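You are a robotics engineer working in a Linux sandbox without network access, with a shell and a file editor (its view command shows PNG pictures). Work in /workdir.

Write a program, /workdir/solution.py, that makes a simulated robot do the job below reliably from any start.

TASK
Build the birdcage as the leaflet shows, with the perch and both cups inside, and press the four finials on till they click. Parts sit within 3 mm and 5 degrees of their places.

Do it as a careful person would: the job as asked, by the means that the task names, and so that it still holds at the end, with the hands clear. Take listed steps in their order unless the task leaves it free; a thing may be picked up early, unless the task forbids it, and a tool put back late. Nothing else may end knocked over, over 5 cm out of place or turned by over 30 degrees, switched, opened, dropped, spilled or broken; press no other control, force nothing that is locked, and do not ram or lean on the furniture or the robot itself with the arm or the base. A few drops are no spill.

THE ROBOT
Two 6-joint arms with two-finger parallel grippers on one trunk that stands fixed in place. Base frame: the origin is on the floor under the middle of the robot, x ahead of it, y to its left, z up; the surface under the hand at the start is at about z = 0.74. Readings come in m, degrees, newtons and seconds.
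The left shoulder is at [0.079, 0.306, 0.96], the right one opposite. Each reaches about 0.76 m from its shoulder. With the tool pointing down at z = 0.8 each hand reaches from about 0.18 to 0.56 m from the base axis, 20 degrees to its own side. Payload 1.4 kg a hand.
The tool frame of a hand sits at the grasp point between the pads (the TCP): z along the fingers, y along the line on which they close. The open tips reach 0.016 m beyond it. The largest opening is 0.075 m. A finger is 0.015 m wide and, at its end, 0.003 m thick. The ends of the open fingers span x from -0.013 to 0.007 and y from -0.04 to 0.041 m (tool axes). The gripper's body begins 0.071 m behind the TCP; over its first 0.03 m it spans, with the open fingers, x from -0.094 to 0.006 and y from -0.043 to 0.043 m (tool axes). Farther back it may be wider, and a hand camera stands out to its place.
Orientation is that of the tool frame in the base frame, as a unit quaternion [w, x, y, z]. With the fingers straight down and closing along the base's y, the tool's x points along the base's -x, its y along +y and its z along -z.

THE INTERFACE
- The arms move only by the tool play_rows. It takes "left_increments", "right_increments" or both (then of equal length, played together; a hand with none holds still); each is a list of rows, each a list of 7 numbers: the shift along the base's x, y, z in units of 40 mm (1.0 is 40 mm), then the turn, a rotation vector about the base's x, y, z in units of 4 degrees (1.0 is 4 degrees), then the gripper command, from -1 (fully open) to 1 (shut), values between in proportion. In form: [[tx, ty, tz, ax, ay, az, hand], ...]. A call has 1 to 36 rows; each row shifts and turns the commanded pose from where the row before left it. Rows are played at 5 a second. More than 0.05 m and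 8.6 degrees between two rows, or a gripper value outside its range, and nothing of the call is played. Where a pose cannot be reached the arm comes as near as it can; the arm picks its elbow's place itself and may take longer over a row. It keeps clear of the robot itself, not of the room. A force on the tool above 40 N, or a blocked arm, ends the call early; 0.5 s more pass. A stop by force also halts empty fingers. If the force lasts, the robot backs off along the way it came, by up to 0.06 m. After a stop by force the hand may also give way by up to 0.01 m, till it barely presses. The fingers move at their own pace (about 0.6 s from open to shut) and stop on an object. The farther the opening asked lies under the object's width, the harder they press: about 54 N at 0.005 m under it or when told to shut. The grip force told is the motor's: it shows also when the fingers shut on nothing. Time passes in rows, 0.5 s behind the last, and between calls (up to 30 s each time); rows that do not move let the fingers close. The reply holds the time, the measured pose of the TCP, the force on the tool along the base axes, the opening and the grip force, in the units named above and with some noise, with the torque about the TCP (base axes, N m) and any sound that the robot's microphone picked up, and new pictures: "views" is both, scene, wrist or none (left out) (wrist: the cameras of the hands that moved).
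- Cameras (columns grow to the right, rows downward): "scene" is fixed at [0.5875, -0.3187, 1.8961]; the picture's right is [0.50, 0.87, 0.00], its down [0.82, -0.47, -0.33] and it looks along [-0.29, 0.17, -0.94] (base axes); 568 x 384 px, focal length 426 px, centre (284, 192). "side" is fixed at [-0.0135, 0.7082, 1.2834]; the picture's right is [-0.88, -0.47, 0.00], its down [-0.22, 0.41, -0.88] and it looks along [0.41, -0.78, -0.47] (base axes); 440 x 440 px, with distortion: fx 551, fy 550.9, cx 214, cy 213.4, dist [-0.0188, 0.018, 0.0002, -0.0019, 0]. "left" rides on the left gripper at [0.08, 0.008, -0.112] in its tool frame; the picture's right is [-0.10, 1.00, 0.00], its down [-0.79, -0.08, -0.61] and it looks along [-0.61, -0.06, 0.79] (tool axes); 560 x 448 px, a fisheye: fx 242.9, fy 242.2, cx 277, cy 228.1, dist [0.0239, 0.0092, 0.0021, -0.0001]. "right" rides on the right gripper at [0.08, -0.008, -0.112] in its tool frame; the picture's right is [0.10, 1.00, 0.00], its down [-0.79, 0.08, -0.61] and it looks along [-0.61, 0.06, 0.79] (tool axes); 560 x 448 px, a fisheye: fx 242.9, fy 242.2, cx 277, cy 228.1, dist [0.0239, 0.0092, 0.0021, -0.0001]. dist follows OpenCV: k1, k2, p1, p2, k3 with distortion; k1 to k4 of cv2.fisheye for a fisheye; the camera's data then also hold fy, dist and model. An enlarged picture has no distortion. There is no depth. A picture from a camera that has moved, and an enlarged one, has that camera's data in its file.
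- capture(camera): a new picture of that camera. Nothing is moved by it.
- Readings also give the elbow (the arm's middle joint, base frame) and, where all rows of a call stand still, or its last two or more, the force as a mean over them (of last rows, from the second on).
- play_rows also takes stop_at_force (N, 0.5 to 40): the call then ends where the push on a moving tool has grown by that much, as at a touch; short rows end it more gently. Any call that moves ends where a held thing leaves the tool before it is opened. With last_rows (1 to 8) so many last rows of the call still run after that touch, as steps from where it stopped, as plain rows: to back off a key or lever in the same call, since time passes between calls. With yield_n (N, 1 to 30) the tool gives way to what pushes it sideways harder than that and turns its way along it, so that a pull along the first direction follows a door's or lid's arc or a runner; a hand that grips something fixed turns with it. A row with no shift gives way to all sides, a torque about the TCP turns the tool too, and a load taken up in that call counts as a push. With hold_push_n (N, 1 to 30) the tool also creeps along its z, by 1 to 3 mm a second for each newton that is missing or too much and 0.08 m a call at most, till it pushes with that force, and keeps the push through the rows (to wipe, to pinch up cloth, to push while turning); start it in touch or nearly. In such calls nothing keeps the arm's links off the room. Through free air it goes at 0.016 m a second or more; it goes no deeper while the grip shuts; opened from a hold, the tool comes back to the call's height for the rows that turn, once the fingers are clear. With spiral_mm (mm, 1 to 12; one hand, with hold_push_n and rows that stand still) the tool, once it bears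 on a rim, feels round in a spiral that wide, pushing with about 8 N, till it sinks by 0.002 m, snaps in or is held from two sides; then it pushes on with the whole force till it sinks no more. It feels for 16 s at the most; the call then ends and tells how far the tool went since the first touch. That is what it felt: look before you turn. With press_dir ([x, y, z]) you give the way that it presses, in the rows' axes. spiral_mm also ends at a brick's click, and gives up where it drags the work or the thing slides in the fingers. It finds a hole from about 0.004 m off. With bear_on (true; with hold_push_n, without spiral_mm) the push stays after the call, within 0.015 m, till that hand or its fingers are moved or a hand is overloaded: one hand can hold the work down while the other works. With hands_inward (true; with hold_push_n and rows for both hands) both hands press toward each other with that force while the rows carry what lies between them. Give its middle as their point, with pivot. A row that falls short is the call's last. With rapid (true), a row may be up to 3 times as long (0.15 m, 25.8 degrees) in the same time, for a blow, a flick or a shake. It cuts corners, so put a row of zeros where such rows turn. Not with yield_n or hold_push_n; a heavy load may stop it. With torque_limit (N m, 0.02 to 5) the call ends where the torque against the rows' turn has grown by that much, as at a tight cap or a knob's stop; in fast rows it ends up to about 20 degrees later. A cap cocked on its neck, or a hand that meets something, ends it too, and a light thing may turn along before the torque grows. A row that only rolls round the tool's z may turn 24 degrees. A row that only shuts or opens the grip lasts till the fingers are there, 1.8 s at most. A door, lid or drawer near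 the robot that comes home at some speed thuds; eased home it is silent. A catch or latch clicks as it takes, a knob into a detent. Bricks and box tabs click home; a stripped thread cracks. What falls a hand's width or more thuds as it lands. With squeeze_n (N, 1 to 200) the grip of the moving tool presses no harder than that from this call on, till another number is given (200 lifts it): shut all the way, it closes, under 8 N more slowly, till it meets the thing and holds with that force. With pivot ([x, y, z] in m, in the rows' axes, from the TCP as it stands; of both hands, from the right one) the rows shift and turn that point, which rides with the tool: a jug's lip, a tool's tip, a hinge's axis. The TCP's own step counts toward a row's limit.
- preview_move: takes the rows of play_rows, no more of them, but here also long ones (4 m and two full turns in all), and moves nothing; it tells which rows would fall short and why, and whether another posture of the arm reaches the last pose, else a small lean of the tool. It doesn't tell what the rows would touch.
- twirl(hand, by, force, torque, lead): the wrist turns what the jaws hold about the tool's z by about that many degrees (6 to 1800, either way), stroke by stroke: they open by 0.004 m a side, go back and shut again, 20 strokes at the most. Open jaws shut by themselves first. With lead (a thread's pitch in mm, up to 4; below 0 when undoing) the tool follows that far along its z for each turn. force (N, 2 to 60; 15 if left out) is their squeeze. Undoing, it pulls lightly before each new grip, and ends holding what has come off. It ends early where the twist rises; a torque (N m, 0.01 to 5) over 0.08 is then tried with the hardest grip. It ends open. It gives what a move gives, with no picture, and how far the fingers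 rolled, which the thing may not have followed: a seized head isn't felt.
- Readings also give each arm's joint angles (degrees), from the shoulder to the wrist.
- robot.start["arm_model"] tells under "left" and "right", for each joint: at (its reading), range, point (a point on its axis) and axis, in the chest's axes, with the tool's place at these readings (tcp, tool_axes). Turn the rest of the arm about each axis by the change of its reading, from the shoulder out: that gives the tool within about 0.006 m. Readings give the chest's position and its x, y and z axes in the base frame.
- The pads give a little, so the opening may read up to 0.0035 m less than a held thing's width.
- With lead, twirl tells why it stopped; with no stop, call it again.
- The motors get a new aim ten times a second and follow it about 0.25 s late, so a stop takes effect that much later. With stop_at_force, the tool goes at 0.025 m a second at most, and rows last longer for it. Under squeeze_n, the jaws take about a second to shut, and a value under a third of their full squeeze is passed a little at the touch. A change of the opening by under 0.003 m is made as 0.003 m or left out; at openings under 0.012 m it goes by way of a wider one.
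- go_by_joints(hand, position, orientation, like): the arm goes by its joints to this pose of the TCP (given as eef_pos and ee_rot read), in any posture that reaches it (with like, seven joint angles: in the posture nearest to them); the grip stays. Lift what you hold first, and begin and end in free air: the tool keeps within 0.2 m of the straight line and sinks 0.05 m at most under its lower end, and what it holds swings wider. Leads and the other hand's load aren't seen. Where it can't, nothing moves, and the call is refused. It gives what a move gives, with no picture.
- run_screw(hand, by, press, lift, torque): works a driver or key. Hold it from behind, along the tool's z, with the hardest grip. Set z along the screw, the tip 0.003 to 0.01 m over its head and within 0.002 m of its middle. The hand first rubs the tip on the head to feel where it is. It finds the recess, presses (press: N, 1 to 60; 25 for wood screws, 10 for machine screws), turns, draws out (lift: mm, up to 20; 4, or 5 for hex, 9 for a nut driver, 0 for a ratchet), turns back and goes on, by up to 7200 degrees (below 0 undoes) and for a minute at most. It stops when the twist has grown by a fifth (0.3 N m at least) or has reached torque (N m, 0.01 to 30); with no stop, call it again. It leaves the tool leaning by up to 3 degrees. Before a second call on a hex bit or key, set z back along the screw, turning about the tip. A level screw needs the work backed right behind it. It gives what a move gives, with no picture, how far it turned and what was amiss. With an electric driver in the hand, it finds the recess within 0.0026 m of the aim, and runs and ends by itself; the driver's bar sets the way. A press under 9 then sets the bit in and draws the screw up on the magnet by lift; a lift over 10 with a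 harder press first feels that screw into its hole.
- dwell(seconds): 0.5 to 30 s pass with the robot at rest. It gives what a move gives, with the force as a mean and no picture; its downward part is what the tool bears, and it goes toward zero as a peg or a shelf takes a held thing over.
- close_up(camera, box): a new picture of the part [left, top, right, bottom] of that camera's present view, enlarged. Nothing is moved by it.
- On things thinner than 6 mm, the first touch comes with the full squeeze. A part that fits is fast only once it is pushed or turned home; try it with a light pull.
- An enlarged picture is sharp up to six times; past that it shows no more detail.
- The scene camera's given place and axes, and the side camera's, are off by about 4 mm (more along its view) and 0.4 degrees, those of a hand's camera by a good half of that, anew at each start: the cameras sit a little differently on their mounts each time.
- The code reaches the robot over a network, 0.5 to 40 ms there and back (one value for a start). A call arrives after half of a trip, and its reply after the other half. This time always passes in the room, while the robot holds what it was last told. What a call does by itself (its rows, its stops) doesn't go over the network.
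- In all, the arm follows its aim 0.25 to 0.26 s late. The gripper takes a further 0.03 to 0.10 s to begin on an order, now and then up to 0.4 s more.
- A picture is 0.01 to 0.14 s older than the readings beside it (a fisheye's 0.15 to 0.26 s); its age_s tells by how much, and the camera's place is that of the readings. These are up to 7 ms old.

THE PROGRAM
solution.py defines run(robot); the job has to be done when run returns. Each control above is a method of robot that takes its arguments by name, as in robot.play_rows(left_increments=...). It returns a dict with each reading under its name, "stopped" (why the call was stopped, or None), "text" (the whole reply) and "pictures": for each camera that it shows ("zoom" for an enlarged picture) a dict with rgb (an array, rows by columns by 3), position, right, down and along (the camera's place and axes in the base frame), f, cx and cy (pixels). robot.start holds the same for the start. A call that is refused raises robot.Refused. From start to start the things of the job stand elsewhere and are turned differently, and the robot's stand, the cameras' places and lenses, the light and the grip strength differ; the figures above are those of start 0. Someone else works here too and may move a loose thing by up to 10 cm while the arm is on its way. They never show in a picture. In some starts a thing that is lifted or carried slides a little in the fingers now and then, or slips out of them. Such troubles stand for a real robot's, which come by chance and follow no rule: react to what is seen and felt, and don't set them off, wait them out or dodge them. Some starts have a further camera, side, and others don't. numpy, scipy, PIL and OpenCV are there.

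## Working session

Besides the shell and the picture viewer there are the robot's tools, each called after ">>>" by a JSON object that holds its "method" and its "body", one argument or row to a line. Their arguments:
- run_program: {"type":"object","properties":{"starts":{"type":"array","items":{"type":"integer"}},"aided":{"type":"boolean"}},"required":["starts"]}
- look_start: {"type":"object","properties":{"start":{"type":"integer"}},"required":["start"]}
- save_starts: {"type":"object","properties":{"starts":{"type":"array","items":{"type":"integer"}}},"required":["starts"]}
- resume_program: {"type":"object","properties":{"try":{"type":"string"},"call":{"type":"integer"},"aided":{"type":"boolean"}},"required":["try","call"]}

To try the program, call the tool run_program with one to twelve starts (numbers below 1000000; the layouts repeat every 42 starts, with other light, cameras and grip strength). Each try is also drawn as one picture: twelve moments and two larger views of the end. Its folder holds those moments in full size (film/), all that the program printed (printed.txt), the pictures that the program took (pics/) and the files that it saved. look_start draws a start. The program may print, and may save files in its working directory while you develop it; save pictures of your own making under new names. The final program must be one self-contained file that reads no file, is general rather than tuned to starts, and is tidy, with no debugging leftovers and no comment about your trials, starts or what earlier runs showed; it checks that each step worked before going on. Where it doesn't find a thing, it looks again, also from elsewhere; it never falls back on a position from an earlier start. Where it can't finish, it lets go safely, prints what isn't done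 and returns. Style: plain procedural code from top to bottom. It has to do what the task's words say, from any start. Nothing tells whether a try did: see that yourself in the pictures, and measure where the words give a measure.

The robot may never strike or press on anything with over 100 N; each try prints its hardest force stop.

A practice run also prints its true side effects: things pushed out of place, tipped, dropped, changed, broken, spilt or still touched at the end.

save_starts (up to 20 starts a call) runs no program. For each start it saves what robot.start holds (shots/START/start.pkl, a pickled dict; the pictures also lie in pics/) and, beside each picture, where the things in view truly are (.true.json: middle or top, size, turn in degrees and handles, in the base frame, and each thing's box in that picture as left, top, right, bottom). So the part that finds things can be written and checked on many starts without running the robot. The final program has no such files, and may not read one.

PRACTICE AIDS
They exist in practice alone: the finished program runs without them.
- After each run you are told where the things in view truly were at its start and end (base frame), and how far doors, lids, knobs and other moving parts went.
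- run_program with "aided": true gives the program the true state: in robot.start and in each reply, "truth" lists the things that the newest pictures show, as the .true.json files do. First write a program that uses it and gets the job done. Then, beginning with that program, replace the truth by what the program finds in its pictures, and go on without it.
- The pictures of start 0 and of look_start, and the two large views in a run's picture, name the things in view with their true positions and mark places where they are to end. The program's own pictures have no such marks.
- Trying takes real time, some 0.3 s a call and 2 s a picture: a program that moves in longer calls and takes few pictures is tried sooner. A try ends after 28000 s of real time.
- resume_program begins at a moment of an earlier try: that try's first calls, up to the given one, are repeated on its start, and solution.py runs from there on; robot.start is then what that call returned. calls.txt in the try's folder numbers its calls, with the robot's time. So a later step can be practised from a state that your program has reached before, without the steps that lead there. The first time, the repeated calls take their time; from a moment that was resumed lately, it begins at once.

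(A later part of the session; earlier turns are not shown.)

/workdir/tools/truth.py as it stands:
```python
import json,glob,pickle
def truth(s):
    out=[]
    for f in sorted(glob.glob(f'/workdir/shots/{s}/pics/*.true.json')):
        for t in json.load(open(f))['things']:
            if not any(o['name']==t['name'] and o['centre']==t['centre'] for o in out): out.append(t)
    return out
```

```bash
cd /workdir; ls; wc -l src/*; cat tools/build.sh; cat tools/mock.py
```

```text
exp
my
pics
runs
shots
solution.py
src
src_017
src_019
src_021
start0
tools
   84 src/10_geometry.py
   14 src/15_colours.py
   79 src/20_shapes.py
  193 src/25_parts.py
  128 src/30_arms.py
  250 src/40_vision.py
  191 src/50_motion.py
  116 src/55_looking.py
  200 src/60_survey.py
  251 src/70_planning.py
  204 src/75_handling.py
  259 src/80_fitting.py
  120 src/90_job.py
 2089 total
#!/bin/bash
# build.sh -> final solution.py ; build.sh dev [exp.py [RUN CALL]] -> with recorder (experiment's run, checkpoint embedded)
cd /workdir
if [ "$1" = dev ]; then cat src/*.py $2 tools/devtail.py > solution.py
  if [ -n "$3" ]; then echo "SAVED_AT = $4; SAVED = '$(base64 -w0 runs/$3/ck$4.pkl)'" >> solution.py; fi
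else cat src/*.py | python3 -c "import sys;print(sys.stdin.read().rstrip())" > solution.py; fi
python3 -c "import ast;ast.parse(open('/workdir/solution.py').read())"; wc -l solution.py
"""Kinematic stand-in for the robot: runs solution.py's logic with perfect vision. usage: mock.py [-v] starts..."""
import sys,os,pickle,time,json
sys.path.insert(0,'/workdir/tools')
from truth import truth
verbose='-v' in sys.argv
os.makedirs('/tmp/mock%d'%os.getpid(),exist_ok=True); os.chdir('/tmp/mock%d'%os.getpid())
exec(compile(open('/tmp/sol_mock.py' if os.environ.get('OMP_NUM_THREADS') else '/workdir/solution.py').read(),'solution.py','exec'))
WID={'floor':.063,'roof':.026,'perch':.013,'post':.02,'finial':.018,'seed cup':.036,'water cup':.036}
class Mock:
    class Refused(Exception): pass
    def __init__(s,n):
        s.start=pickle.load(open(f'/workdir/shots/{n}/start.pkl','rb')); s.T={h:reading(s.start,h) for h in SIDE}; s.o={h:.075 for h in SIDE}; s.clock=0; s.pics=0; s.held={h:None for h in SIDE}
        s.m={h:inv(s.T[h])@camera(s.start['pictures'][h])['T'] for h in SIDE}
    def rep(s):
        r={'stopped':None,'text':'','clock':s.clock,'pictures':{}}
        for h,T in s.T.items(): r.update({h+'_eef_pos':T[:3,3],h+'_ee_rot':np.roll(Rotation.from_matrix(T[:3,:3]).as_quat(),1),h+'_opening':s.o[h],h+'_force':[0,0,0],h+'_torque':[0,0,0],h+'_gripper_force':0})
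        return r
    def play_rows(s,**k):
        for h in SIDE:
            R=k.get(h+'_increments')
            if R is None: continue
            assert 0<len(R)<=36; s.clock+=.2*len(R)+.5
            for r in np.array(R):
                assert norm(r[:3])*.04<=.05 and norm(r[3:6])*4<=8.6 and abs(r[6])<=1,r
                s.T[h]=shift(r[:3]*.04)@about(s.T[h][:3,3],r[3:6]*4*DEG)@s.T[h]
                assert leeway(joints(h,s.T[h]))>-1e-3,('limit',h,joints(h,s.T[h])/DEG)
                o=(1-r[6])/2*.075
                if s.held[h] and o>s.held[h]: s.held[h]=None
                if o<.001 and not s.held[h]:
                    c=[(gap(np.r_[apply(s.T[h],[0,0,.006]),0][None,None],bodies_of([n]))[0],n) for n in THINGS if n not in('rack','leaflet')]
                    d,n=min(c)
                    if d<.004: s.held[h]=WID.get(kind_of(n),.008)
                s.o[h]=s.held[h] or o
        r=s.rep()
        if any(ARMS[h]['load'] and 'finial' in ARMS[h]['load'][0] for h in SIDE) and s.T[h][2,3]>.89: r['text']='snap'
        return r
    def pic(s,c):
        s.pics+=1; p=dict(s.start['pictures'][c])
        if c in SIDE: T=s.T[c]@s.m[c]; p.update(position=T[:3,3],right=T[:3,0],down=T[:3,1],along=T[:3,2])
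        return p
    def capture(s,camera): return {'pictures':{camera:s.pic(camera)}}
    def close_up(s,camera,box): return {'pictures':{'zoom':s.pic(camera)}}
    def dwell(s,seconds): s.clock+=seconds; return s.rep()
def fit(cams,bodies,twists,others=(),wide=True):
    return {'move':np.eye(4),'share':.9,'count':100,'twist':np.zeros(6),'unsure':twists*.2}
def lay(n):
    t=truth(n); W={}; g=lambda nm:[place(*x['centre'][:2],TABLE,x['yaw']*DEG) for x in t if x['name']==nm]
    W['floor']=g('cage floor')[0]; W['roof']=g('cage roof')[0]; W['rack']=g('door panel')[0]; W['leaflet']=W['rack']@place(.19,-.14,0)
    for c in('seed cup','water cup'):
        if g(c): W[c]=g(c)[0]
    F=[T@lying('finial') for T in g('finial')]
    for nm,T in zip(FINIALS,F): W[nm]=T
    r=np.random.default_rng(n)
    for nm in FINIALS+['seed cup','water cup']:
        while nm not in W:
            T=place(r.uniform(.22,.6),r.uniform(-.4,.1),TABLE,r.uniform(0,7))
            if gap(np.r_[T[:3,3]+.01*Z,0][None,None],[(shape_of(k),v) for k,v in W.items()])[0]>.04: W[nm]=T@lying('finial') if 'fin' in nm else T
    return W
def spot(robot,source,cam,names):
    for nm in names:
        if nm not in THINGS and nm in WORLD: enter(nm,WORLD[nm])
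def examine(robot,source,cam,guess,variants,favour=0): return .9,0,guess
def see_rest(robot,hand,name,T):
    g=place(*apply(T,grip_of(name)['point'])[:2],TABLE,yaw_of(T))
    return g if T[2,2]>.7 else T
LAST=[0]
_log('pull_floor',lambda r,p:WORLD.__setitem__('floor',shift(p['way']*.85)@THINGS['floor']))
_log('let_go',lambda r,h,T:LAST.__setitem__(0,T))
def checkpoint(label=''): pass
LOW=[]
_log('take',lambda r,p:LOW.append('%s:%.1f'%(p['name'],p['score'])) if p['score']<(2.6 if 'fin' not in p['name'] else 1) else 0)
NT=[0]
_log('take',lambda r,p:NT.__setitem__(0,NT[0]+1))
_log('work_place',None,lambda T:LOW.append(_short(T)))
_say=say
def say(*a):
    if verbose: print(*a)
for n in [int(a) for a in sys.argv[1:] if a[0]!='-']:
    WORLD=lay(n); m=Mock(n); DEV['calls']=0; print('start',n,end=': '); LOW.clear(); run(m); print('takes',NT[0],*LOW); sys.stdout.flush()
```

```bash
cd /workdir; cat src/75_handling* src/80_fitting*
```

```text
# ---------------------------------------------------------------- taking and setting down

def settle(robot, hand, T, tolerance):
    """Creep to a true tool pose against the joints' friction."""
    for _ in range(3):
        if norm(true_tool(hand)[:3, 3] - T[:3, 3]) > tolerance:
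            play(robot, hand, [aimed(hand) + 0.6 * (posture(hand, T) - joints(hand, ARMS[hand]['read']))])


def commanded(hand):
    return true_tool(hand, aimed(hand))


def nudge(robot, hand, move, step=0.01, **options):
    """Move the commanded pose by a motion of the world, which keeps its lead over the friction."""
    T = commanded(hand)
    return play(robot, hand, paced(hand, [aimed(hand), *posture(hand, between(T, move @ T, 4))], step), **options)


def levers(hand):
    """How far the tool rises for a radian of each joint."""
    heights = frames(hand, aimed(hand) + 1e-6 * np.eye(7, 6))[-1][:, 2, 3]
    return (heights[:6] - heights[6]) / 1e-6


def give(hand):
    """How far the soft joints give for each newton that the hand presses down with."""
    return (levers(hand) ** 2 / STIFFNESS).sum()


def press_down(robot, hand, depth, force):
    """Lower the hand by up to this depth, in small steps, till it bears with this force."""
    longest = np.clip(7 * give(hand), 1.5 * MM, 3.5 * MM)
    for step in np.diff(np.linspace(0, depth, int(np.ceil(max(depth, 0) / longest)) + 1)):
        if ARMS[hand]['force'][2] > force:
            break
        if play(robot, hand, posture(hand, between(commanded(hand), shift(-step * Z) @ commanded(hand), 2))):
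            break


def unload(robot, hand):
    """Take back the push that the soft joints store."""
    if ARMS[hand]['force'][2] > 4:
        nudge(robot, hand, shift((ARMS[hand]['force'][2] - 2) * give(hand) * Z), 0.005)


def see(robot, hand, names, slack, least=0.4):
    """Find things with a hand's camera, small ones also in a close-up."""
    cam, points = snapshot(robot, hand), corners_of(bodies_of(names))
    cams = [cam] if np.ptp(points, axis=0).max() > 0.06 else [cam, enlarged(robot, hand, cam, points)]
    if not locate(hand, cams, names, slack, least):
        lose(names[0])


def see_rest(robot, hand, name, T):
    """Look closely at how a small part near this pose has come to rest; gives its pose, or None."""
    rests, guess = rests_of(name)[1], footing(name, T)
    favour = np.array([0.2 * (angle((guess @ rest)[:3, 2], T[:3, 2]) < 30 * DEG) for rest in rests])
    variants = [[(shape_of(name), rest)] for rest in rests]
    share, k, found = examine(robot, hand, snapshot(robot, hand), guess, variants, favour)
    return found @ rests[k] if share > 0.45 else None


def lose(name):
    """Forget a thing that is not where it was, with what stands on it, so that it is looked for anew."""
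    for gone in cage() if name == 'floor' else ['rack', *racked()] if name in racked() else [name]:
        del THINGS[gone]
    raise Trouble(f'the {name} is not where it was')


def cage():
    return ['floor', *PLACED]


def see_load(hand, cams, slack=0.0, felt=False):
    """Find how the load sits between the fingers: about as it was gripped, unless it has clearly slid or swung.

    Slack (mm) is given with pictures of the other hand, which show the load better but the fingers not at all.
    Felt means that a touch has told how far it has slid."""
    arm, tool = ARMS[hand], true_tool(hand)
    name, screens = arm['load'][0], [PLATFORM] + [(part, shift(-3 * MM * Z) @ T) for part, T in bodies_of(THINGS)]
    pad, T = tool @ shift(grip_of(name)['pad']), tool @ arm['gripped']

    def seen(drop, shifts, turns):
        twists = np.vstack([freedom(pad, np.hypot(shifts, slack), np.hypot(turns, slack / 3)),
                            freedom(T, turns=(0, 0, 3 * (name == 'roof')))])
        found = fit(cams, [(shape_of(name), shift(-drop * Z) @ T)], twists, screens)
        pose = found['move'] @ shift(-drop * Z) @ T
        possible = not drop or found['count'] > 25 and pose[2, 3] > arm['plan']['goal'][2, 3] - 5 * MM
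        return found['share'] * possible, inv(tool) @ pose

    share, held = seen(0, (1, 0.4, 1), (0.5, 1, 0.5))
    if share < (0.72 if slack else 0.62):
        drops, shifts = ((0, 0), (1, 0.6, 1)) if felt else ((0.002, 0.01, 0.02), (3, 0.6, 3))
        slid = max((seen(drop, shifts, (1.2, 5, 1.2)) for drop in drops), key=lambda s: s[0])
        if slid[0] > max(share + (0.05 if slack else 0.12), 0.45):
            share, held = slid
            arm['gripped'] = held
    if share > 0.3:
        arm['load'] = (name, held)
    if share > 0.55 and (slack or name == 'roof'):
        arm['gripped'] = held


def take(robot, plan):
    """Come down on a thing, looking on the way, grip it and lift it."""
    name, hand, grasp = plan['name'], plan['hand'], plan['grasp']
    arm, grip = ARMS[hand], grip_of(name)
    park(robot, other(hand))
    arm['grip'] = 1 - 2 * (grip['opening'] + plan['askew']) / WIDEST
    travel(robot, hand, posture(hand, shift(HOVER * Z) @ THINGS[name] @ grasp))
    if name in loose() and len(rests_of(name)[1]) > 1:
        expected = THINGS.pop(name)
        seen = see_rest(robot, hand, name, expected)
        if seen is not None:
            THINGS[name] = seen
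        if seen is None or angle(seen[:3, 2], expected[:3, 2]) > 20 * DEG:
            raise Trouble(f'the {name} does not lie as it seemed')
    see(robot, hand, [name] + [n for n in ['rack', *racked()] if name in racked() and n != name], 2.5)
    line(robot, hand, shift(0.022 * Z) @ THINGS[name] @ grasp)
    see(robot, hand, [name], 1.0, 0.25 if name in racked() else 0.4)
    line(robot, hand, THINGS[name] @ grasp, 0.01)
    settle(robot, hand, THINGS[name] @ grasp, MM)
    held = inv(true_tool(hand)) @ THINGS[name]
    set_grip(robot, hand, 0, squeeze_n=grip['squeeze'])
    if abs(arm['opening'] - grip['width'] + MM) > 3.5 * MM + plan['askew']:
        set_grip(robot, hand, grip['opening'] + plan['askew'], squeeze_n=200)
        nudge(robot, hand, shift(HOVER * Z))
        lose(name)
    arm['gripped'] = shift((held - inv(grasp))[:3, 3] * [1, 0, 1]) @ inv(grasp)
    arm['load'] = (name, arm['gripped'])
    arm['plan'] = dict(plan, start=THINGS.pop(name), tries=0)
    if nudge(robot, hand, shift(grip['lift'] * Z)):
        raise Trouble(f'the {name} does not lift')


def let_go(robot, hand, T):
    """Open the hand, leaving its load at T, and draw it up."""
    arm = ARMS[hand]
    unload(robot, hand)
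    name, arm['load'] = arm['load'][0], None
    THINGS[name] = T
    set_grip(robot, hand, grip_of(name)['opening'], squeeze_n=200)
    nudge(robot, hand, shift(0.03 * Z), 0.012)


def set_down(robot, hand, goal):
    """Carry the load to a place on the table or in the rack, and let it go there once it stands."""
    arm, name = ARMS[hand], ARMS[hand]['load'][0]
    travel(robot, hand, posture(hand, shift(0.035 * Z) @ goal @ inv(arm['load'][1])))
    cams, over = [snapshot(robot, hand)], 0.02 if name in IN_RACK else 0.003
    if name in IN_RACK:
        locate(hand, cams, ['rack', *racked()], 0.5)
    see_load(hand, cams)
    for attempt in range(12 if name in IN_RACK else 1):
        stray = RNG.normal(size=3) * [1, 1, 0] * min(attempt, 2) * MM
        line(robot, hand, shift(over * Z + stray) @ goal @ inv(arm['load'][1]), 0.008)
        press_down(robot, hand, over + 0.02, 3)
        if load_pose(hand)[2, 3] < goal[2, 3] + 6 * MM:
            break
    let_go(robot, hand, goal)


def put_down(robot, hand, goal):
    """Set the load on the table, and look at how it has come to rest."""
    name = ARMS[hand]['load'][0]
    set_down(robot, hand, goal)
    if name in CUPS + FINIALS:
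        seen = see_rest(robot, hand, name, THINGS.pop(name))
        if seen is not None:
            THINGS[name] = seen
    else:
        see(robot, hand, [name], 3)


def pull_floor(robot, plan):
    """Hook the fingertips into a recess and slide the floor over the table; it then has to be found anew."""
    hand = plan['hand']
    park(robot, other(hand))
    ARMS[hand]['grip'] = 1 - 2 * 0.004 / WIDEST
    travel(robot, hand, posture(hand, shift(0.03 * Z) @ THINGS['floor'] @ plan['hook']))
    see(robot, hand, ['floor'], 2.5)
    line(robot, hand, THINGS['floor'] @ plan['hook'], 0.008)
    settle(robot, hand, THINGS['floor'] @ plan['hook'], MM)
    del THINGS['floor']
    nudge(robot, hand, shift(plan['way']), 0.006, stop_at_force=25)
    nudge(robot, hand, shift(-0.008 * unit(plan['way'])))
    nudge(robot, hand, shift(HOVER * Z))
    line(robot, hand, shift(0.03 * Z) @ commanded(hand))


def draw_back(robot, hand):
    """Raise a hand, with what it holds, till it is clear of everything."""
    arm = ARMS[hand]
    unload(robot, hand)
    heights = np.arange(0, 0.2, 0.01)
    q = posture(hand, np.array([shift(h * Z) for h in heights]) @ commanded(hand))
    count = np.argmax(np.r_[leeway(q) < 0, True])
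    room = room_for(hand, q[:count], arm['opening'], surroundings(hand), arm['load']) if count else [0]
    height = heights[np.argmax(np.minimum(room, 0.012))]
    if height and nudge(robot, hand, shift(height * Z), stop_at_force=20) and arm['load']:
        let_go(robot, hand, load_pose(hand))        # it is stuck fast


# ---------------------------------------------------------------- fitting parts into the cage

SUNK = 4.2 * MM     # a point this far under the rim has entered its mouth


def nearest_post(point):
    return min(POSTS, key=lambda post: norm(PLACED[post][:3, 3] - point))


def entries_of(name, seat):
    """How a part enters its seat: its pose on the floor at each mouth, its point that leads, the parts it meets.

    A part with several mouths to find is held at a slant, so that it finds them one by one."""
    depth = grip_of(name)['depth']
    if name in PANELS:
        half = shape_of(name)['blocks'][0, 1, 0]
        corners, slant, inset = [half * X, -half * X], turn(0.009 / (2 * half) * Y), 0.8 * MM
    elif name == 'roof':
        corners, slant, inset = np.c_[sorted(CORNERS), np.zeros(4)] * MM, turn(2 * DEG * X - 2.9 * DEG * Y), 0
    else:
        lead = -depth * Z * (name in PEGGED)
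        return [(shift(depth * Z) @ seat, lead, [nearest_post(seat[:3, 3]), 'roof'] if name in FINIALS else [])]
    return [(seat @ shift(depth * Z + corner - inset * unit(corner)) @ slant @ shift(-corner), corner,
             [nearest_post(apply(seat, corner))]) for corner in corners]


def height_over(hand, pose, point=(0, 0, 0)):
    """How far a point of the load is above where it would be at this pose on the floor."""
    return apply(load_pose(hand), point)[2] - apply(THINGS['floor'] @ pose, point)[2]


def see_cage(robot, eyes, point=None):
    """Find the cage with these hands' cameras, with close-ups of a point on it; gives the pictures."""
    cams = []
    for eye in eyes:
        views = [snapshot(robot, eye)]
        if point is not None:
            around = apply(THINGS['floor'], point) + 0.012 * np.vstack([np.eye(3), -np.eye(3)])
            views.append(enlarged(robot, eye, views[0], around))
        if cams:
            locate(eye, views, cage(), 0, 0.45)
        elif not locate(eye, views, cage(), 1.0, 0.33):
            lose('floor')
        cams += views
    return cams


def move_load(hand, way):
    """Correct where the load is taken to be."""
    arm = ARMS[hand]
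    arm['gripped'] = inv(true_tool(hand)) @ shift(way) @ load_pose(hand)
    arm['load'] = (arm['load'][0], arm['gripped'])


def feel_length(robot, hand, pose, point):
    """A tenon stands on the rim of its hole: that tells how far the load really reaches out of the fingers."""
    arm = ARMS[hand]
    see_cage(robot, [hand])
    if abs(height_over(hand, pose, point)) > 5 * MM:
        arm['load'] = (arm['load'][0], inv(arm['plan']['grasp']))
    move_load(hand, -height_over(hand, pose, point) * Z)


def touch_rim(robot, hand, pose, point):
    """Lower a tenon beside its hole till it touches."""
    off = (apply(load_pose(hand), point) - apply(THINGS['floor'] @ pose, point)) * [1, 1, 0]
    peck(robot, hand, pose, point, 6.5 * MM * true_tool(hand)[:3, 1] * [1, 1, 0] - off, 0, 0.002)
    press_down(robot, hand, 0.035, 7)
    feel_length(robot, hand, pose, point)


def miss(robot, hand, eyes, pose, point, met):
    """Look how far sideways the load's leading point is off its mouth."""
    arm, pegged = ARMS[hand], ARMS[hand]['load'][0] in PEGGED
    cams = see_cage(robot, eyes, apply(pose, point))
    mouth, felt = apply(THINGS['floor'] @ pose, point), height_over(hand, pose, point)
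    see_load(hand, cams, 2.0 * (eyes != [hand]), pegged)
    view = cams[0]['T'][:3, 3] - apply(load_pose(hand), point)
    view, height = view / view[2], height_over(hand, pose, point)
    if pegged:      # the eye tells the direction of the point, and the touch its height
        move_load(hand, view * (felt - height))
    if met:
        screens = bodies_of(name for name in cage() if name not in met) + load_bodies(hand)
        found = fit(cams, bodies_of(met), freedom(THINGS[met[0]], (0.4, 0.4, 0.3), (0.5, 0.5, 1)), screens)
        mouth = apply(found['move'], mouth) if found['share'] > 0.35 else mouth
    touches = eyes == [hand] and not pegged and arm['force'][2] > 5 and abs(height) < 5 * MM
    return (apply(load_pose(hand), point) - mouth - touches * height * view) * [1, 1, 0]


def peck(robot, hand, pose, point, sideways, up, down):
    """Lift the load, move it sideways, turn it about its point to match the pose, and lower it again."""
    T = commanded(hand) @ ARMS[hand]['load'][1]
    T = shift(sideways) @ about(apply(T, point), rotation_of(THINGS['floor'] @ pose @ inv(T))) @ commanded(hand)
    heights = np.r_[up, np.linspace(up, up - down, int(down / 0.0017) + 2)]
    play(robot, hand, posture(hand, np.array([shift(h * Z) @ T for h in heights])))


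def feel_in(robot, hand, eyes, pose, point, met):
    """Try again and again, looking at each miss, till the load's point sinks into its mouth.

    Later tries stray on purpose, along the line on which the eyes are least to be trusted."""
    arm, name, watched, stray = ARMS[hand], ARMS[hand]['load'][0], eyes != [hand], np.zeros(3)
    across = unit(true_tool(hand)[:3, 1] * [1, 1, 0])
    unsure, outward = across if watched else np.cross(across, Z), (THINGS['floor'] @ pose)[:3, :3] @ unit(point)
    for attempt, amount in enumerate((0, 0, 0, 1, -1, 2, -2, 0, 3, -3, 1.5, -1.5, 0.5)):
        off = miss(robot, hand, eyes, pose, point, met)
        short = name in PANELS and off @ outward < -3 * MM
        if height_over(hand, pose, point) < -SUNK and norm(off) < 7 * MM and not short:
            return
        if height_over(hand, pose, point) < -0.015:
            break
        up = max(0.0025 - height_over(hand, pose, point), 0.003) + max(arm['force'][2], 0) * give(hand)
        borne = attempt or arm['force'][2] > 5
        if borne and watched:       # a push on one corner bends the wrist aside, so measure with it lifted off
            peck(robot, hand, pose, point, np.zeros(3), up + 0.002, 0.002)
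            off, borne = miss(robot, hand, eyes, pose, point, met), False
        before, stray = stray, (amount * unsure + RNG.normal(size=3) * [1, 1, 0] * 0.04 * attempt) * MM
        if borne:
            peck(robot, hand, pose, point, stray - before - 0.9 * (off - before), up, 0.007)
        else:
            peck(robot, hand, pose, point, stray - off, 0, np.clip(height_over(hand, pose, point) + 0.002, 0, 0.008))
        press_down(robot, hand, height_over(hand, pose, point) + 0.007, 7)
        if not watched and height_over(hand, pose, point) < -SUNK:
            return
        if name in PEGGED and height_over(hand, pose, point) > 2.5 * MM and arm['force'][2] > 7:
            feel_length(robot, hand, pose, point)
    raise Trouble(f'the {name} does not go in')


def slide_home(robot, hand, eye, seat):
    """Lower a part that has entered till it sits; where it sticks, ease it and line it up anew."""
    arm, name = ARMS[hand], ARMS[hand]['load'][0]
    for _ in range(4):
        height = height_over(hand, seat)
        if name in PANELS + ['roof']:
            level = shift((height + commanded(hand)[2, 3] - true_tool(hand)[2, 3]) * Z) @ THINGS['floor'] @ seat
            nudge(robot, hand, level @ inv(commanded(hand) @ arm['load'][1]))
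        if height > 0.02:
            nudge(robot, hand, shift((0.006 - height) * Z), 0.008, stop_at_force=14)
        press_down(robot, hand, height_over(hand, seat) + 0.004 + 8 * give(hand), 8)
        if eye == hand and height_over(hand, seat) < 3.5 * MM:
            return
        sideways = -miss(robot, hand, [eye], seat, np.zeros(3), [])
        if height_over(hand, seat) < 2.5 * MM:
            return
        unload(robot, hand)
        peck(robot, hand, seat, np.zeros(3), sideways * min(1, 1.5 * MM / (norm(sideways) + 1e-9)), 0.003, 0.002)
    raise Trouble(f'the {name} does not go home')


def press_till_click(robot, hand, lowest):
    """Press straight down, harder and harder, till a catch is heard or the tool sinks to this level."""
    arm = ARMS[hand]
    press_down(robot, hand, true_tool(hand)[2, 3] - lowest, 4)
    start, height, clicked = commanded(hand), true_tool(hand)[2, 3], False
    for push in range(4, 60, 4):
        if clicked or arm['force'][2] > 33 or true_tool(hand)[2, 3] < lowest - 8 * give(hand):
            break
        clicked = 'snap' in arm['heard']
        sunk = posture(hand, shift((true_tool(hand)[2, 3] - height) * Z) @ start)
        if play(robot, hand, [sunk - push * levers(hand) / STIFFNESS] * 2):
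            break
    play(robot, hand, [posture(hand, shift((true_tool(hand)[2, 3] - height) * Z) @ start)] * 2)
    return 'snap' in arm['heard']


def snap_on(robot, hand, seat):
    """Press a finial on its pin and let it go; if it slides in the pinch, press on its dome with the fingertips."""
    name, dome = ARMS[hand]['load'][0], apply(THINGS['floor'] @ seat, 0.023 * Z)
    clicked = press_till_click(robot, hand, true_tool(hand)[2, 3] - height_over(hand, seat) - 0.002)
    let_go(robot, hand, THINGS['floor'] @ seat)
    if not clicked:
        PLACED[name] = seat
        check_seat(robot, hand, name)
        set_grip(robot, hand, 0.008)
        on_top = shift(dome - apply(true_tool(hand), FINGERTIP)) @ true_tool(hand)
        line(robot, hand, shift(0.007 * Z) @ on_top, 0.008)
        settle(robot, hand, shift(0.007 * Z) @ on_top, 0.5 * MM)
        clicked = press_till_click(robot, hand, on_top[2, 3] - 0.005)
        unload(robot, hand)
        nudge(robot, hand, shift(0.015 * Z))
    if not clicked:
        del PLACED[name]
        raise Trouble(f'the {name} does not click')


def watch(robot, hand, seat):
    """Have the free hand look at the top of the cage from the side, best face on to a seat; false if it cannot."""
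    eye, (name, held), goal = other(hand), ARMS[hand]['load'], THINGS['floor'] @ seat
    middle = apply(THINGS['floor'], (0, 0, 0.15))
    options = viewpoints(eye, (middle + goal[:3, 3] * [1, 1, 0] + middle * [0, 0, 1]) / 2, (0.17, 0.21, 0.25, 0.3),
                         0.04, (30, 45, 60, 75))
    lowered = arm_bodies(hand, posture(hand, goal @ inv(held)))
    options = options[room_for(eye, options, WIDEST, lowered) > 0.04] if len(options) else options
    if not len(options):
        return False
    places = (true_tool(eye, options) @ ARMS[eye]['mount'])[:, :3, 3]
    mouths = np.array([apply(THINGS['floor'] @ pose, point) for pose, point, _ in entries_of(name, seat)])
    screens = lowered + [PLATFORM] + bodies_of(thing for thing in THINGS if thing not in cage())
    view = unit(places - mouths.mean(0))
    score = np.minimum(leeway(options), 0.4) - 2 * norm(places - middle) - 0.15 * np.abs(options[:, 5])
    score -= np.abs(view[:, 2] - 0.45) + [hidden(lens, mouths, screens).mean() for lens in places]
    score += (name in PANELS) * np.minimum(np.abs(view @ goal[:3, 1]), 0.75)
    travel(robot, eye, options[np.argmax(score + RNG.normal(size=len(score)) * 0.02)])
    return True


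def check_seat(robot, eye, name):
    """Look whether a part that was let go is in its seat; if not, it counts as loose again."""
    cams = see_cage(robot, [eye])
    screens = bodies_of(part for part in cage() if part != name)
    middle = corners_of(bodies_of([name])).mean(0)

    def seen(shifts, turns):
        found = fit(cams, bodies_of([name]), freedom(shift(middle), shifts, turns), screens)
        off = norm(np.maximum(apply(found['move'], middle) - middle, [-1, -1, 0]))
        return dict(found, off=off > 3 * MM or norm(rotation_of(found['move'])) > 5 * DEG)

    near = seen((1, 1, 1.5), (0.7, 0.7, 1))
    if near['count'] < 25 or near['share'] > 0.5 and not near['off']:
        return
    far = max((seen((2, 2, 4), (7, 7, 3)) for _ in range(3)), key=lambda found: found['share'])
    if far['off'] and far['share'] > 0.5 or near['share'] < 0.25 and (far['off'] or far['share'] < 0.35):
        del PLACED[name]
        FALLEN.add(name)
        THINGS[name] = far['move'] @ THINGS[name]
        if far['share'] <= 0.5:
            del THINGS[name]
        raise Trouble(f'the {name} does not sit right')


def fit_load(robot, hand, seat):
    """Bring the load to its seat, which is given on the floor, and fit it there.

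    A hand sees a panel edge on, and the roof hides the cage from it, so for these the other hand watches."""
    arm, name, eyes = ARMS[hand], ARMS[hand]['load'][0], [hand]
    travel(robot, hand, posture(hand, shift(approach_of(name) * Z) @ THINGS['floor'] @ seat @ inv(arm['load'][1])))
    if name in PANELS + ['roof'] and watch(robot, hand, seat):
        eyes = [other(hand)] + [hand] * (name in PANELS)
    if hand not in eyes:
        see_load(hand, [snapshot(robot, hand)])
    see_load(hand, see_cage(robot, eyes), 3.5 * (eyes != [hand]))
    entries = entries_of(name, seat)
    above = shift((0.027 if name in PANELS else 0.007) * Z) @ THINGS['floor'] @ entries[0][0]
    line(robot, hand, above @ inv(arm['load'][1]), 0.008)
    arm['heard'] = ''
    if name in PEGGED:
        touch_rim(robot, hand, *entries[0][:2])
    for entry in entries:
        feel_in(robot, hand, eyes, *entry)
    if name in FINIALS:
        snap_on(robot, hand, seat)
    else:
        slide_home(robot, hand, eyes[0], seat)
        let_go(robot, hand, THINGS['floor'] @ seat)
    PLACED[name] = seat
    check_seat(robot, eyes[0], name)
```

```bash
cd /workdir; cat src/90_job* src/50_motion*
```

```text
# ---------------------------------------------------------------- the job

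STEPS = [CUPS, ['perch'], POSTS, PANELS[:3], ['door panel'], ['roof'], FINIALS]


def learn_arms(robot):
    rack = ['rack', *IN_RACK]
    for hand, sights in (('right', [['floor'], ['roof'], ['floor']]), ('left', [['floor'], rack, rack, ['floor']])):
        park(robot, other(hand))
        calibrate(robot, hand, [(names, 2) for names in sights])


def deliver(robot, hand):
    """Bring a hand's load where its plan says; after three failures, back to where it came from."""
    plan = ARMS[hand]['plan']
    plan['tries'] += 1
    if plan['tries'] > 3:
        put_down(robot, hand, plan['start'])
    elif 'seat' in plan:
        fit_load(robot, hand, plan['seat'])
    else:
        put_down(robot, hand, plan['goal'])


def carry_out(robot, plan):
    SPOILT.append(THINGS[plan['name']] @ plan['grasp'])
    take(robot, plan)
    deliver(robot, plan['hand'])
    SPOILT.pop()


def lay_floor(robot, goal, moves):
    """One move toward laying the floor at its place, with the small parts standing clear; true when it is so."""
    names = [name for name in moves if moves[name] < 5 and awkward(name, goal)]
    plan = next(filter(None, (plan_aside(name, goal) for name in names)), None)
    if plan:
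        moves[plan['name']] += 1
    elif norm(THINGS['floor'][:3, 3] - goal[:3, 3]) < 0.012 and angle(THINGS['floor'][:3, 0], goal[:3, 0]) < 6 * DEG:
        return True
    else:
        survey(robot, anew=True)
        if any(moves[name] < 5 and awkward(name, goal) and name not in names for name in moves):
            return False
        plan = plan_floor(goal) or plan_pull(goal)
    if not plan:
        raise Trouble('the floor cannot be brought to its place')
    (pull_floor if 'hook' in plan else carry_out)(robot, plan)
    return False


def plan_small(name):
    """Fit a cup or a finial or, where that cannot be done from where it is, move it."""
    floor = THINGS['floor']
    goals = floor @ np.vstack(SEATS[kind_of(name)][free_seats(name)])
    plan = None if lies(name) else plan_move(name, goals, approach_of(name))
    return dict(plan, seat=inv(floor) @ plan['goal']) if plan else plan_aside(name, floor)


def add_one(robot, step):
    """One move toward fitting these parts; true when all of them are in."""
    names = [name for name in step if name not in PLACED]
    if not names:
        return True
    if names[0] in CUPS + FINIALS:
        plans = map(plan_small, sorted(names, key=lies, reverse=True))
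    else:
        plans = (dict(plan, seat=inv(THINGS['floor']) @ plan['goal']) for plan in rehearse(names, {}))
    plan = next(filter(None, plans), None)
    if not plan:
        raise Trouble('out of reach: ' + ', '.join(names))
    carry_out(robot, plan)
    return False


def persist(robot, action, *arguments):
    """Repeat an action till it gives a result; after a mishap, back off, look round and finish what was begun."""
    mishaps = 0
    for _ in range(40):
        try:
            for hand in ARMS if mishaps else []:
                draw_back(robot, hand)
            survey(robot)
            for hand in [hand for hand in ARMS if ARMS[hand]['load']]:
                deliver(robot, hand)
                survey(robot)
            result = action(robot, *arguments)
            if result is not False:
                return result
            mishaps = 0
        except (Trouble, robot.Refused, np.linalg.LinAlgError) as trouble:
            mishaps += 1
            if mishaps > 6:
                raise Trouble(str(trouble))
    raise Trouble('the work makes no headway')


def withdraw(robot):
    """Put back whatever the hands still hold, and take them clear."""
    for hand, arm in ARMS.items():
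        for _ in range(3):
            with contextlib.suppress(Trouble, robot.Refused):
                draw_back(robot, hand)
                if arm['load']:
                    set_down(robot, hand, arm['plan']['start'])
                park(robot, hand)
                break


def run(robot):
    wake(robot)
    try:
        persist(robot, learn_arms)
        persist(robot, lay_floor, work_place(), dict.fromkeys(FINIALS + CUPS, 0))
        for step in STEPS:
            persist(robot, add_one, step)
    except Exception as trouble:        # whatever it was, the hands are to end empty and clear
        print(f'Given up: {trouble}. Not fitted:', ', '.join(name for name in sum(STEPS, []) if name not in PLACED))
    withdraw(robot)


# ---------------------------------------------------------------- moving the arms

ARMS = {}       # per hand: commanded and read pose, grip, load, and the errors of its readings
THINGS = {}     # name -> pose, of all that stands on the table or in the cage
PLACED = {}     # name -> pose on the cage's floor, of the parts that are built in
FALLEN = set()  # names of the things that have got out of hand, and may lie any way up
SPOILT = []     # tool poses of the grasps that have led to a mishap

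# The errors: joint offsets, a twist of the base, a twist of the tool, and one that holds only nearby.
ERROR_SPREAD = np.r_[np.array([1.5, 2.5, 2.5, 3.5, 2.5, 2.5]) * DEG, [7 * MM] * 3, [0.4 * DEG] * 3,
                     [3 * MM] * 3, [0.7 * DEG] * 3, [1.2 * MM] * 3, [0.3 * DEG] * 3]
PARKED = np.array([60, -30, 110, 70, 0, 0]) * DEG


class Trouble(Exception):
    """A step went wrong and has to be looked at anew."""


def reading(reply, hand):
    T = shift(reply[hand + '_eef_pos'])
    T[:3, :3] = Rotation.from_quat(np.roll(reply[hand + '_ee_rot'], -1)).as_matrix()
    return T


def take_readings(reply):
    for hand, arm in ARMS.items():
        arm.update(read=reading(reply, hand), opening=reply[hand + '_opening'],
                   force=np.array(reply[hand + '_force']))


def true_tool(hand, q=None, error=None):
    """Where the tool really is at these joint readings, by default the present ones."""
    e = ARMS[hand]['error'] if error is None else error
    q = joints(hand, ARMS[hand]['read']) if q is None else q
    return twist(e[6:12]) @ frames(hand, q + e[:6])[-1] @ twist(e[12:18] + e[18:])


def posture(hand, T):
    """The joint readings that really bring the tool to these poses."""
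    e = ARMS[hand]['error']
    return joints(hand, inv(twist(e[6:12])) @ T @ inv(twist(e[12:18] + e[18:]))) - e[:6]


def play(robot, hand, postures, **options):
    """Command the postures, one a row; gives the reason if the robot stopped early."""
    arm, rows = ARMS[hand], []
    for T in frames(hand, np.array(postures))[-1]:
        way, swing = (T - arm['aim'])[:3, 3], rotation_of(T @ inv(arm['aim']))
        rows.append([*way / 0.04, *swing / (4 * DEG), arm['grip']])
        arm['aim'] = T
    for k in range(0, len(rows), 36):
        reply = robot.play_rows(**{hand + '_increments': np.array(rows[k:k + 36]).tolist()}, **options)
        take_readings(reply)
        arm['heard'] += reply['text']
        stopped = reply['stopped'] or ('out of reach' if 'out of reach' in reply['text'] else None)
        if stopped:
            arm['aim'] = arm['read']
        if arm['load'] and arm['opening'] < grip_of(arm['load'][0])['width'] / 2:
            name, arm['load'] = arm['load'][0], None
            FALLEN.add(name)
            raise Trouble(f'the {name} slipped out of the fingers')
        if stopped:
            return stopped
    return None


def aimed(hand):
    return joints(hand, ARMS[hand]['aim'])


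def between(a, b, count):
    """Poses from just after a up to b on the straight line."""
    way = rotation_of(b @ inv(a))
    return np.array([shift(s * (b[:3, 3] - a[:3, 3])) @ about(a[:3, 3], s * way) @ a
                     for s in (np.arange(count) + 1) / count])


def paced(hand, path, step):
    """Rows along a chain of postures, gentle at both ends."""
    dense = np.vstack([np.linspace(a, b, 30, endpoint=False) for a, b in zip(path, path[1:])] + [path[-1]])
    T = frames(hand, dense)[-1]
    turns = Rotation.from_matrix(T[1:, :3, :3] @ np.swapaxes(T[:-1, :3, :3], 1, 2)).magnitude()
    turns = np.maximum(turns, np.abs(np.diff(dense, axis=0)).max(1))
    cost = np.r_[0, np.cumsum(np.maximum(norm(np.diff(T[:, :3, 3], axis=0)) / step, turns / (7 * DEG)))]
    speeds = [min(1, 0.35 * (k + 1), 0.35 * (count - k)) for count in [int(cost[-1]) + 3] for k in range(count)]
    marks = np.cumsum(speeds) / sum(speeds) * cost[-1]
    return np.stack([np.interp(marks, cost, column) for column in dense.T], 1)


def go(robot, hand, path, step=0.035):
    """Move through free air along a chain of postures."""
    stopped = play(robot, hand, paced(hand, [aimed(hand), *path], step))
    if stopped:
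        raise Trouble(f'the {hand} arm was stopped: {stopped}')
    arm = ARMS[hand]        # the robot's own aim creeps away from the sum of the rows, so follow it
    arm['aim'] = between(arm['aim'], arm['read'], 4)[0]


def line(robot, hand, T, step=0.015):
    go(robot, hand, posture(hand, between(true_tool(hand, aimed(hand)), T, 6)), step)


def set_grip(robot, hand, opening, **options):
    ARMS[hand]['grip'] = float(np.clip(1 - 2 * opening / WIDEST, -1, 1))
    return play(robot, hand, [aimed(hand)], **options)


def bodies_of(names):
    return [(shape_of(name), THINGS[name]) for name in names]


def arm_bodies(hand, q=None):
    e = ARMS[hand]['error']
    links = frames(hand, (joints(hand, ARMS[hand]['read']) if q is None else q) + e[:6])
    return [(part, twist(e[6:12]) @ links[k]) for k, part in ARM_BULK.items()]


def load_pose(hand):
    return true_tool(hand) @ ARMS[hand]['load'][1]


def load_bodies(hand):
    return [(shape_of(ARMS[hand]['load'][0]), load_pose(hand))] if ARMS[hand]['load'] else []


def other(hand):
    return 'left' if hand == 'right' else 'right'


def obstacles(*but):
    return [TABLE_TOP, TRUNK] + bodies_of(name for name in THINGS if name not in but)


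def surroundings(hand):
    return obstacles() + arm_bodies(other(hand)) + load_bodies(other(hand))


def room_for(hand, q, opening, bodies, load=None):
    """The least gap that the arm and its load, as (name, pose in the tool), leave in each posture.

    The robot guards its trunk by its readings, so postures that read as near to it count as tight."""
    e, balls = ARMS[hand]['error'], hand_balls(hand, opening)
    as_read = gap(carried(frames(hand, q)[-1], balls), [TRUNK])
    if load:
        balls = np.vstack([balls, carried(load[1], part_balls(shape_of(load[0])))])
    return np.min([np.maximum(as_read, as_read / 4 + 4 * MM),
                   gap(carried(true_tool(hand, q), balls), bodies + [SHOULDERS]),
                   gap(carried(twist(e[6:12]), arm_balls(hand, q + e[:6])), bodies)], 0)


def free_path(hand, goal):
    """Postures that lead to the goal clear of everything: straight, or by a way point or two."""
    arm, start = ARMS[hand], aimed(hand)
    bodies = surroundings(hand)
    ends = np.array([start, goal])
    end_room, end_place = room_for(hand, ends, arm['opening'], bodies, arm['load']), true_tool(hand, ends)[:, :3, 3]

    def clear(a, b):
        q = np.linspace(a, b, int(np.abs(b - a).max() / (2 * DEG)) + 2)
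        away = norm(true_tool(hand, q)[:, None, :3, 3] - end_place)
        need = np.minimum((np.minimum(end_room, end_room * 0.7) - MM + 0.15 * away).min(1), 0.02)
        return all((room_for(hand, q[k], arm['opening'], bodies, arm['load']) > need[k]).all()
                   for k in (slice(2, None, 5), slice(None)) if len(q[k]))

    if clear(start, goal):
        return [goal]
    reached = [[start], [goal]]
    for attempt in range(400):
        side = attempt % 2
        wide = min(attempt / 60, 1.5)
        T = shift(RNG.normal(size=3) * 0.05 * wide + Z * (0.03 + 0.012 * (attempt % 17))) @ true_tool(hand, ends[side])
        way = posture(hand, T) + RNG.normal(size=6) * 0.1 * wide
        if leeway(way) < 0:
            way = ends[side] + (PARKED * [0, 1, 1, 1, 1, 1] - ends[side]) * [0, 1, 1, 1, 1, 0] * RNG.uniform(0.1, 1)
        if clear(ends[side], way):
            reached[side].append(way)
            for across in reached[1 - side][:1] + reached[1 - side][1:][-3:]:
                if clear(way, across):
                    return [across, way, goal] if side else [way, across, goal]
    raise Trouble(f'the {hand} arm finds no free way')


def travel(robot, hand, goal):
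    if np.abs(goal - aimed(hand)).max() > 1.5 * DEG:
        go(robot, hand, free_path(hand, goal), 0.03 if ARMS[hand]['load'] else 0.04)


def park(robot, hand):
    travel(robot, hand, PARKED * [SIDE[hand], 1, 1, 1, 1, 1])
```

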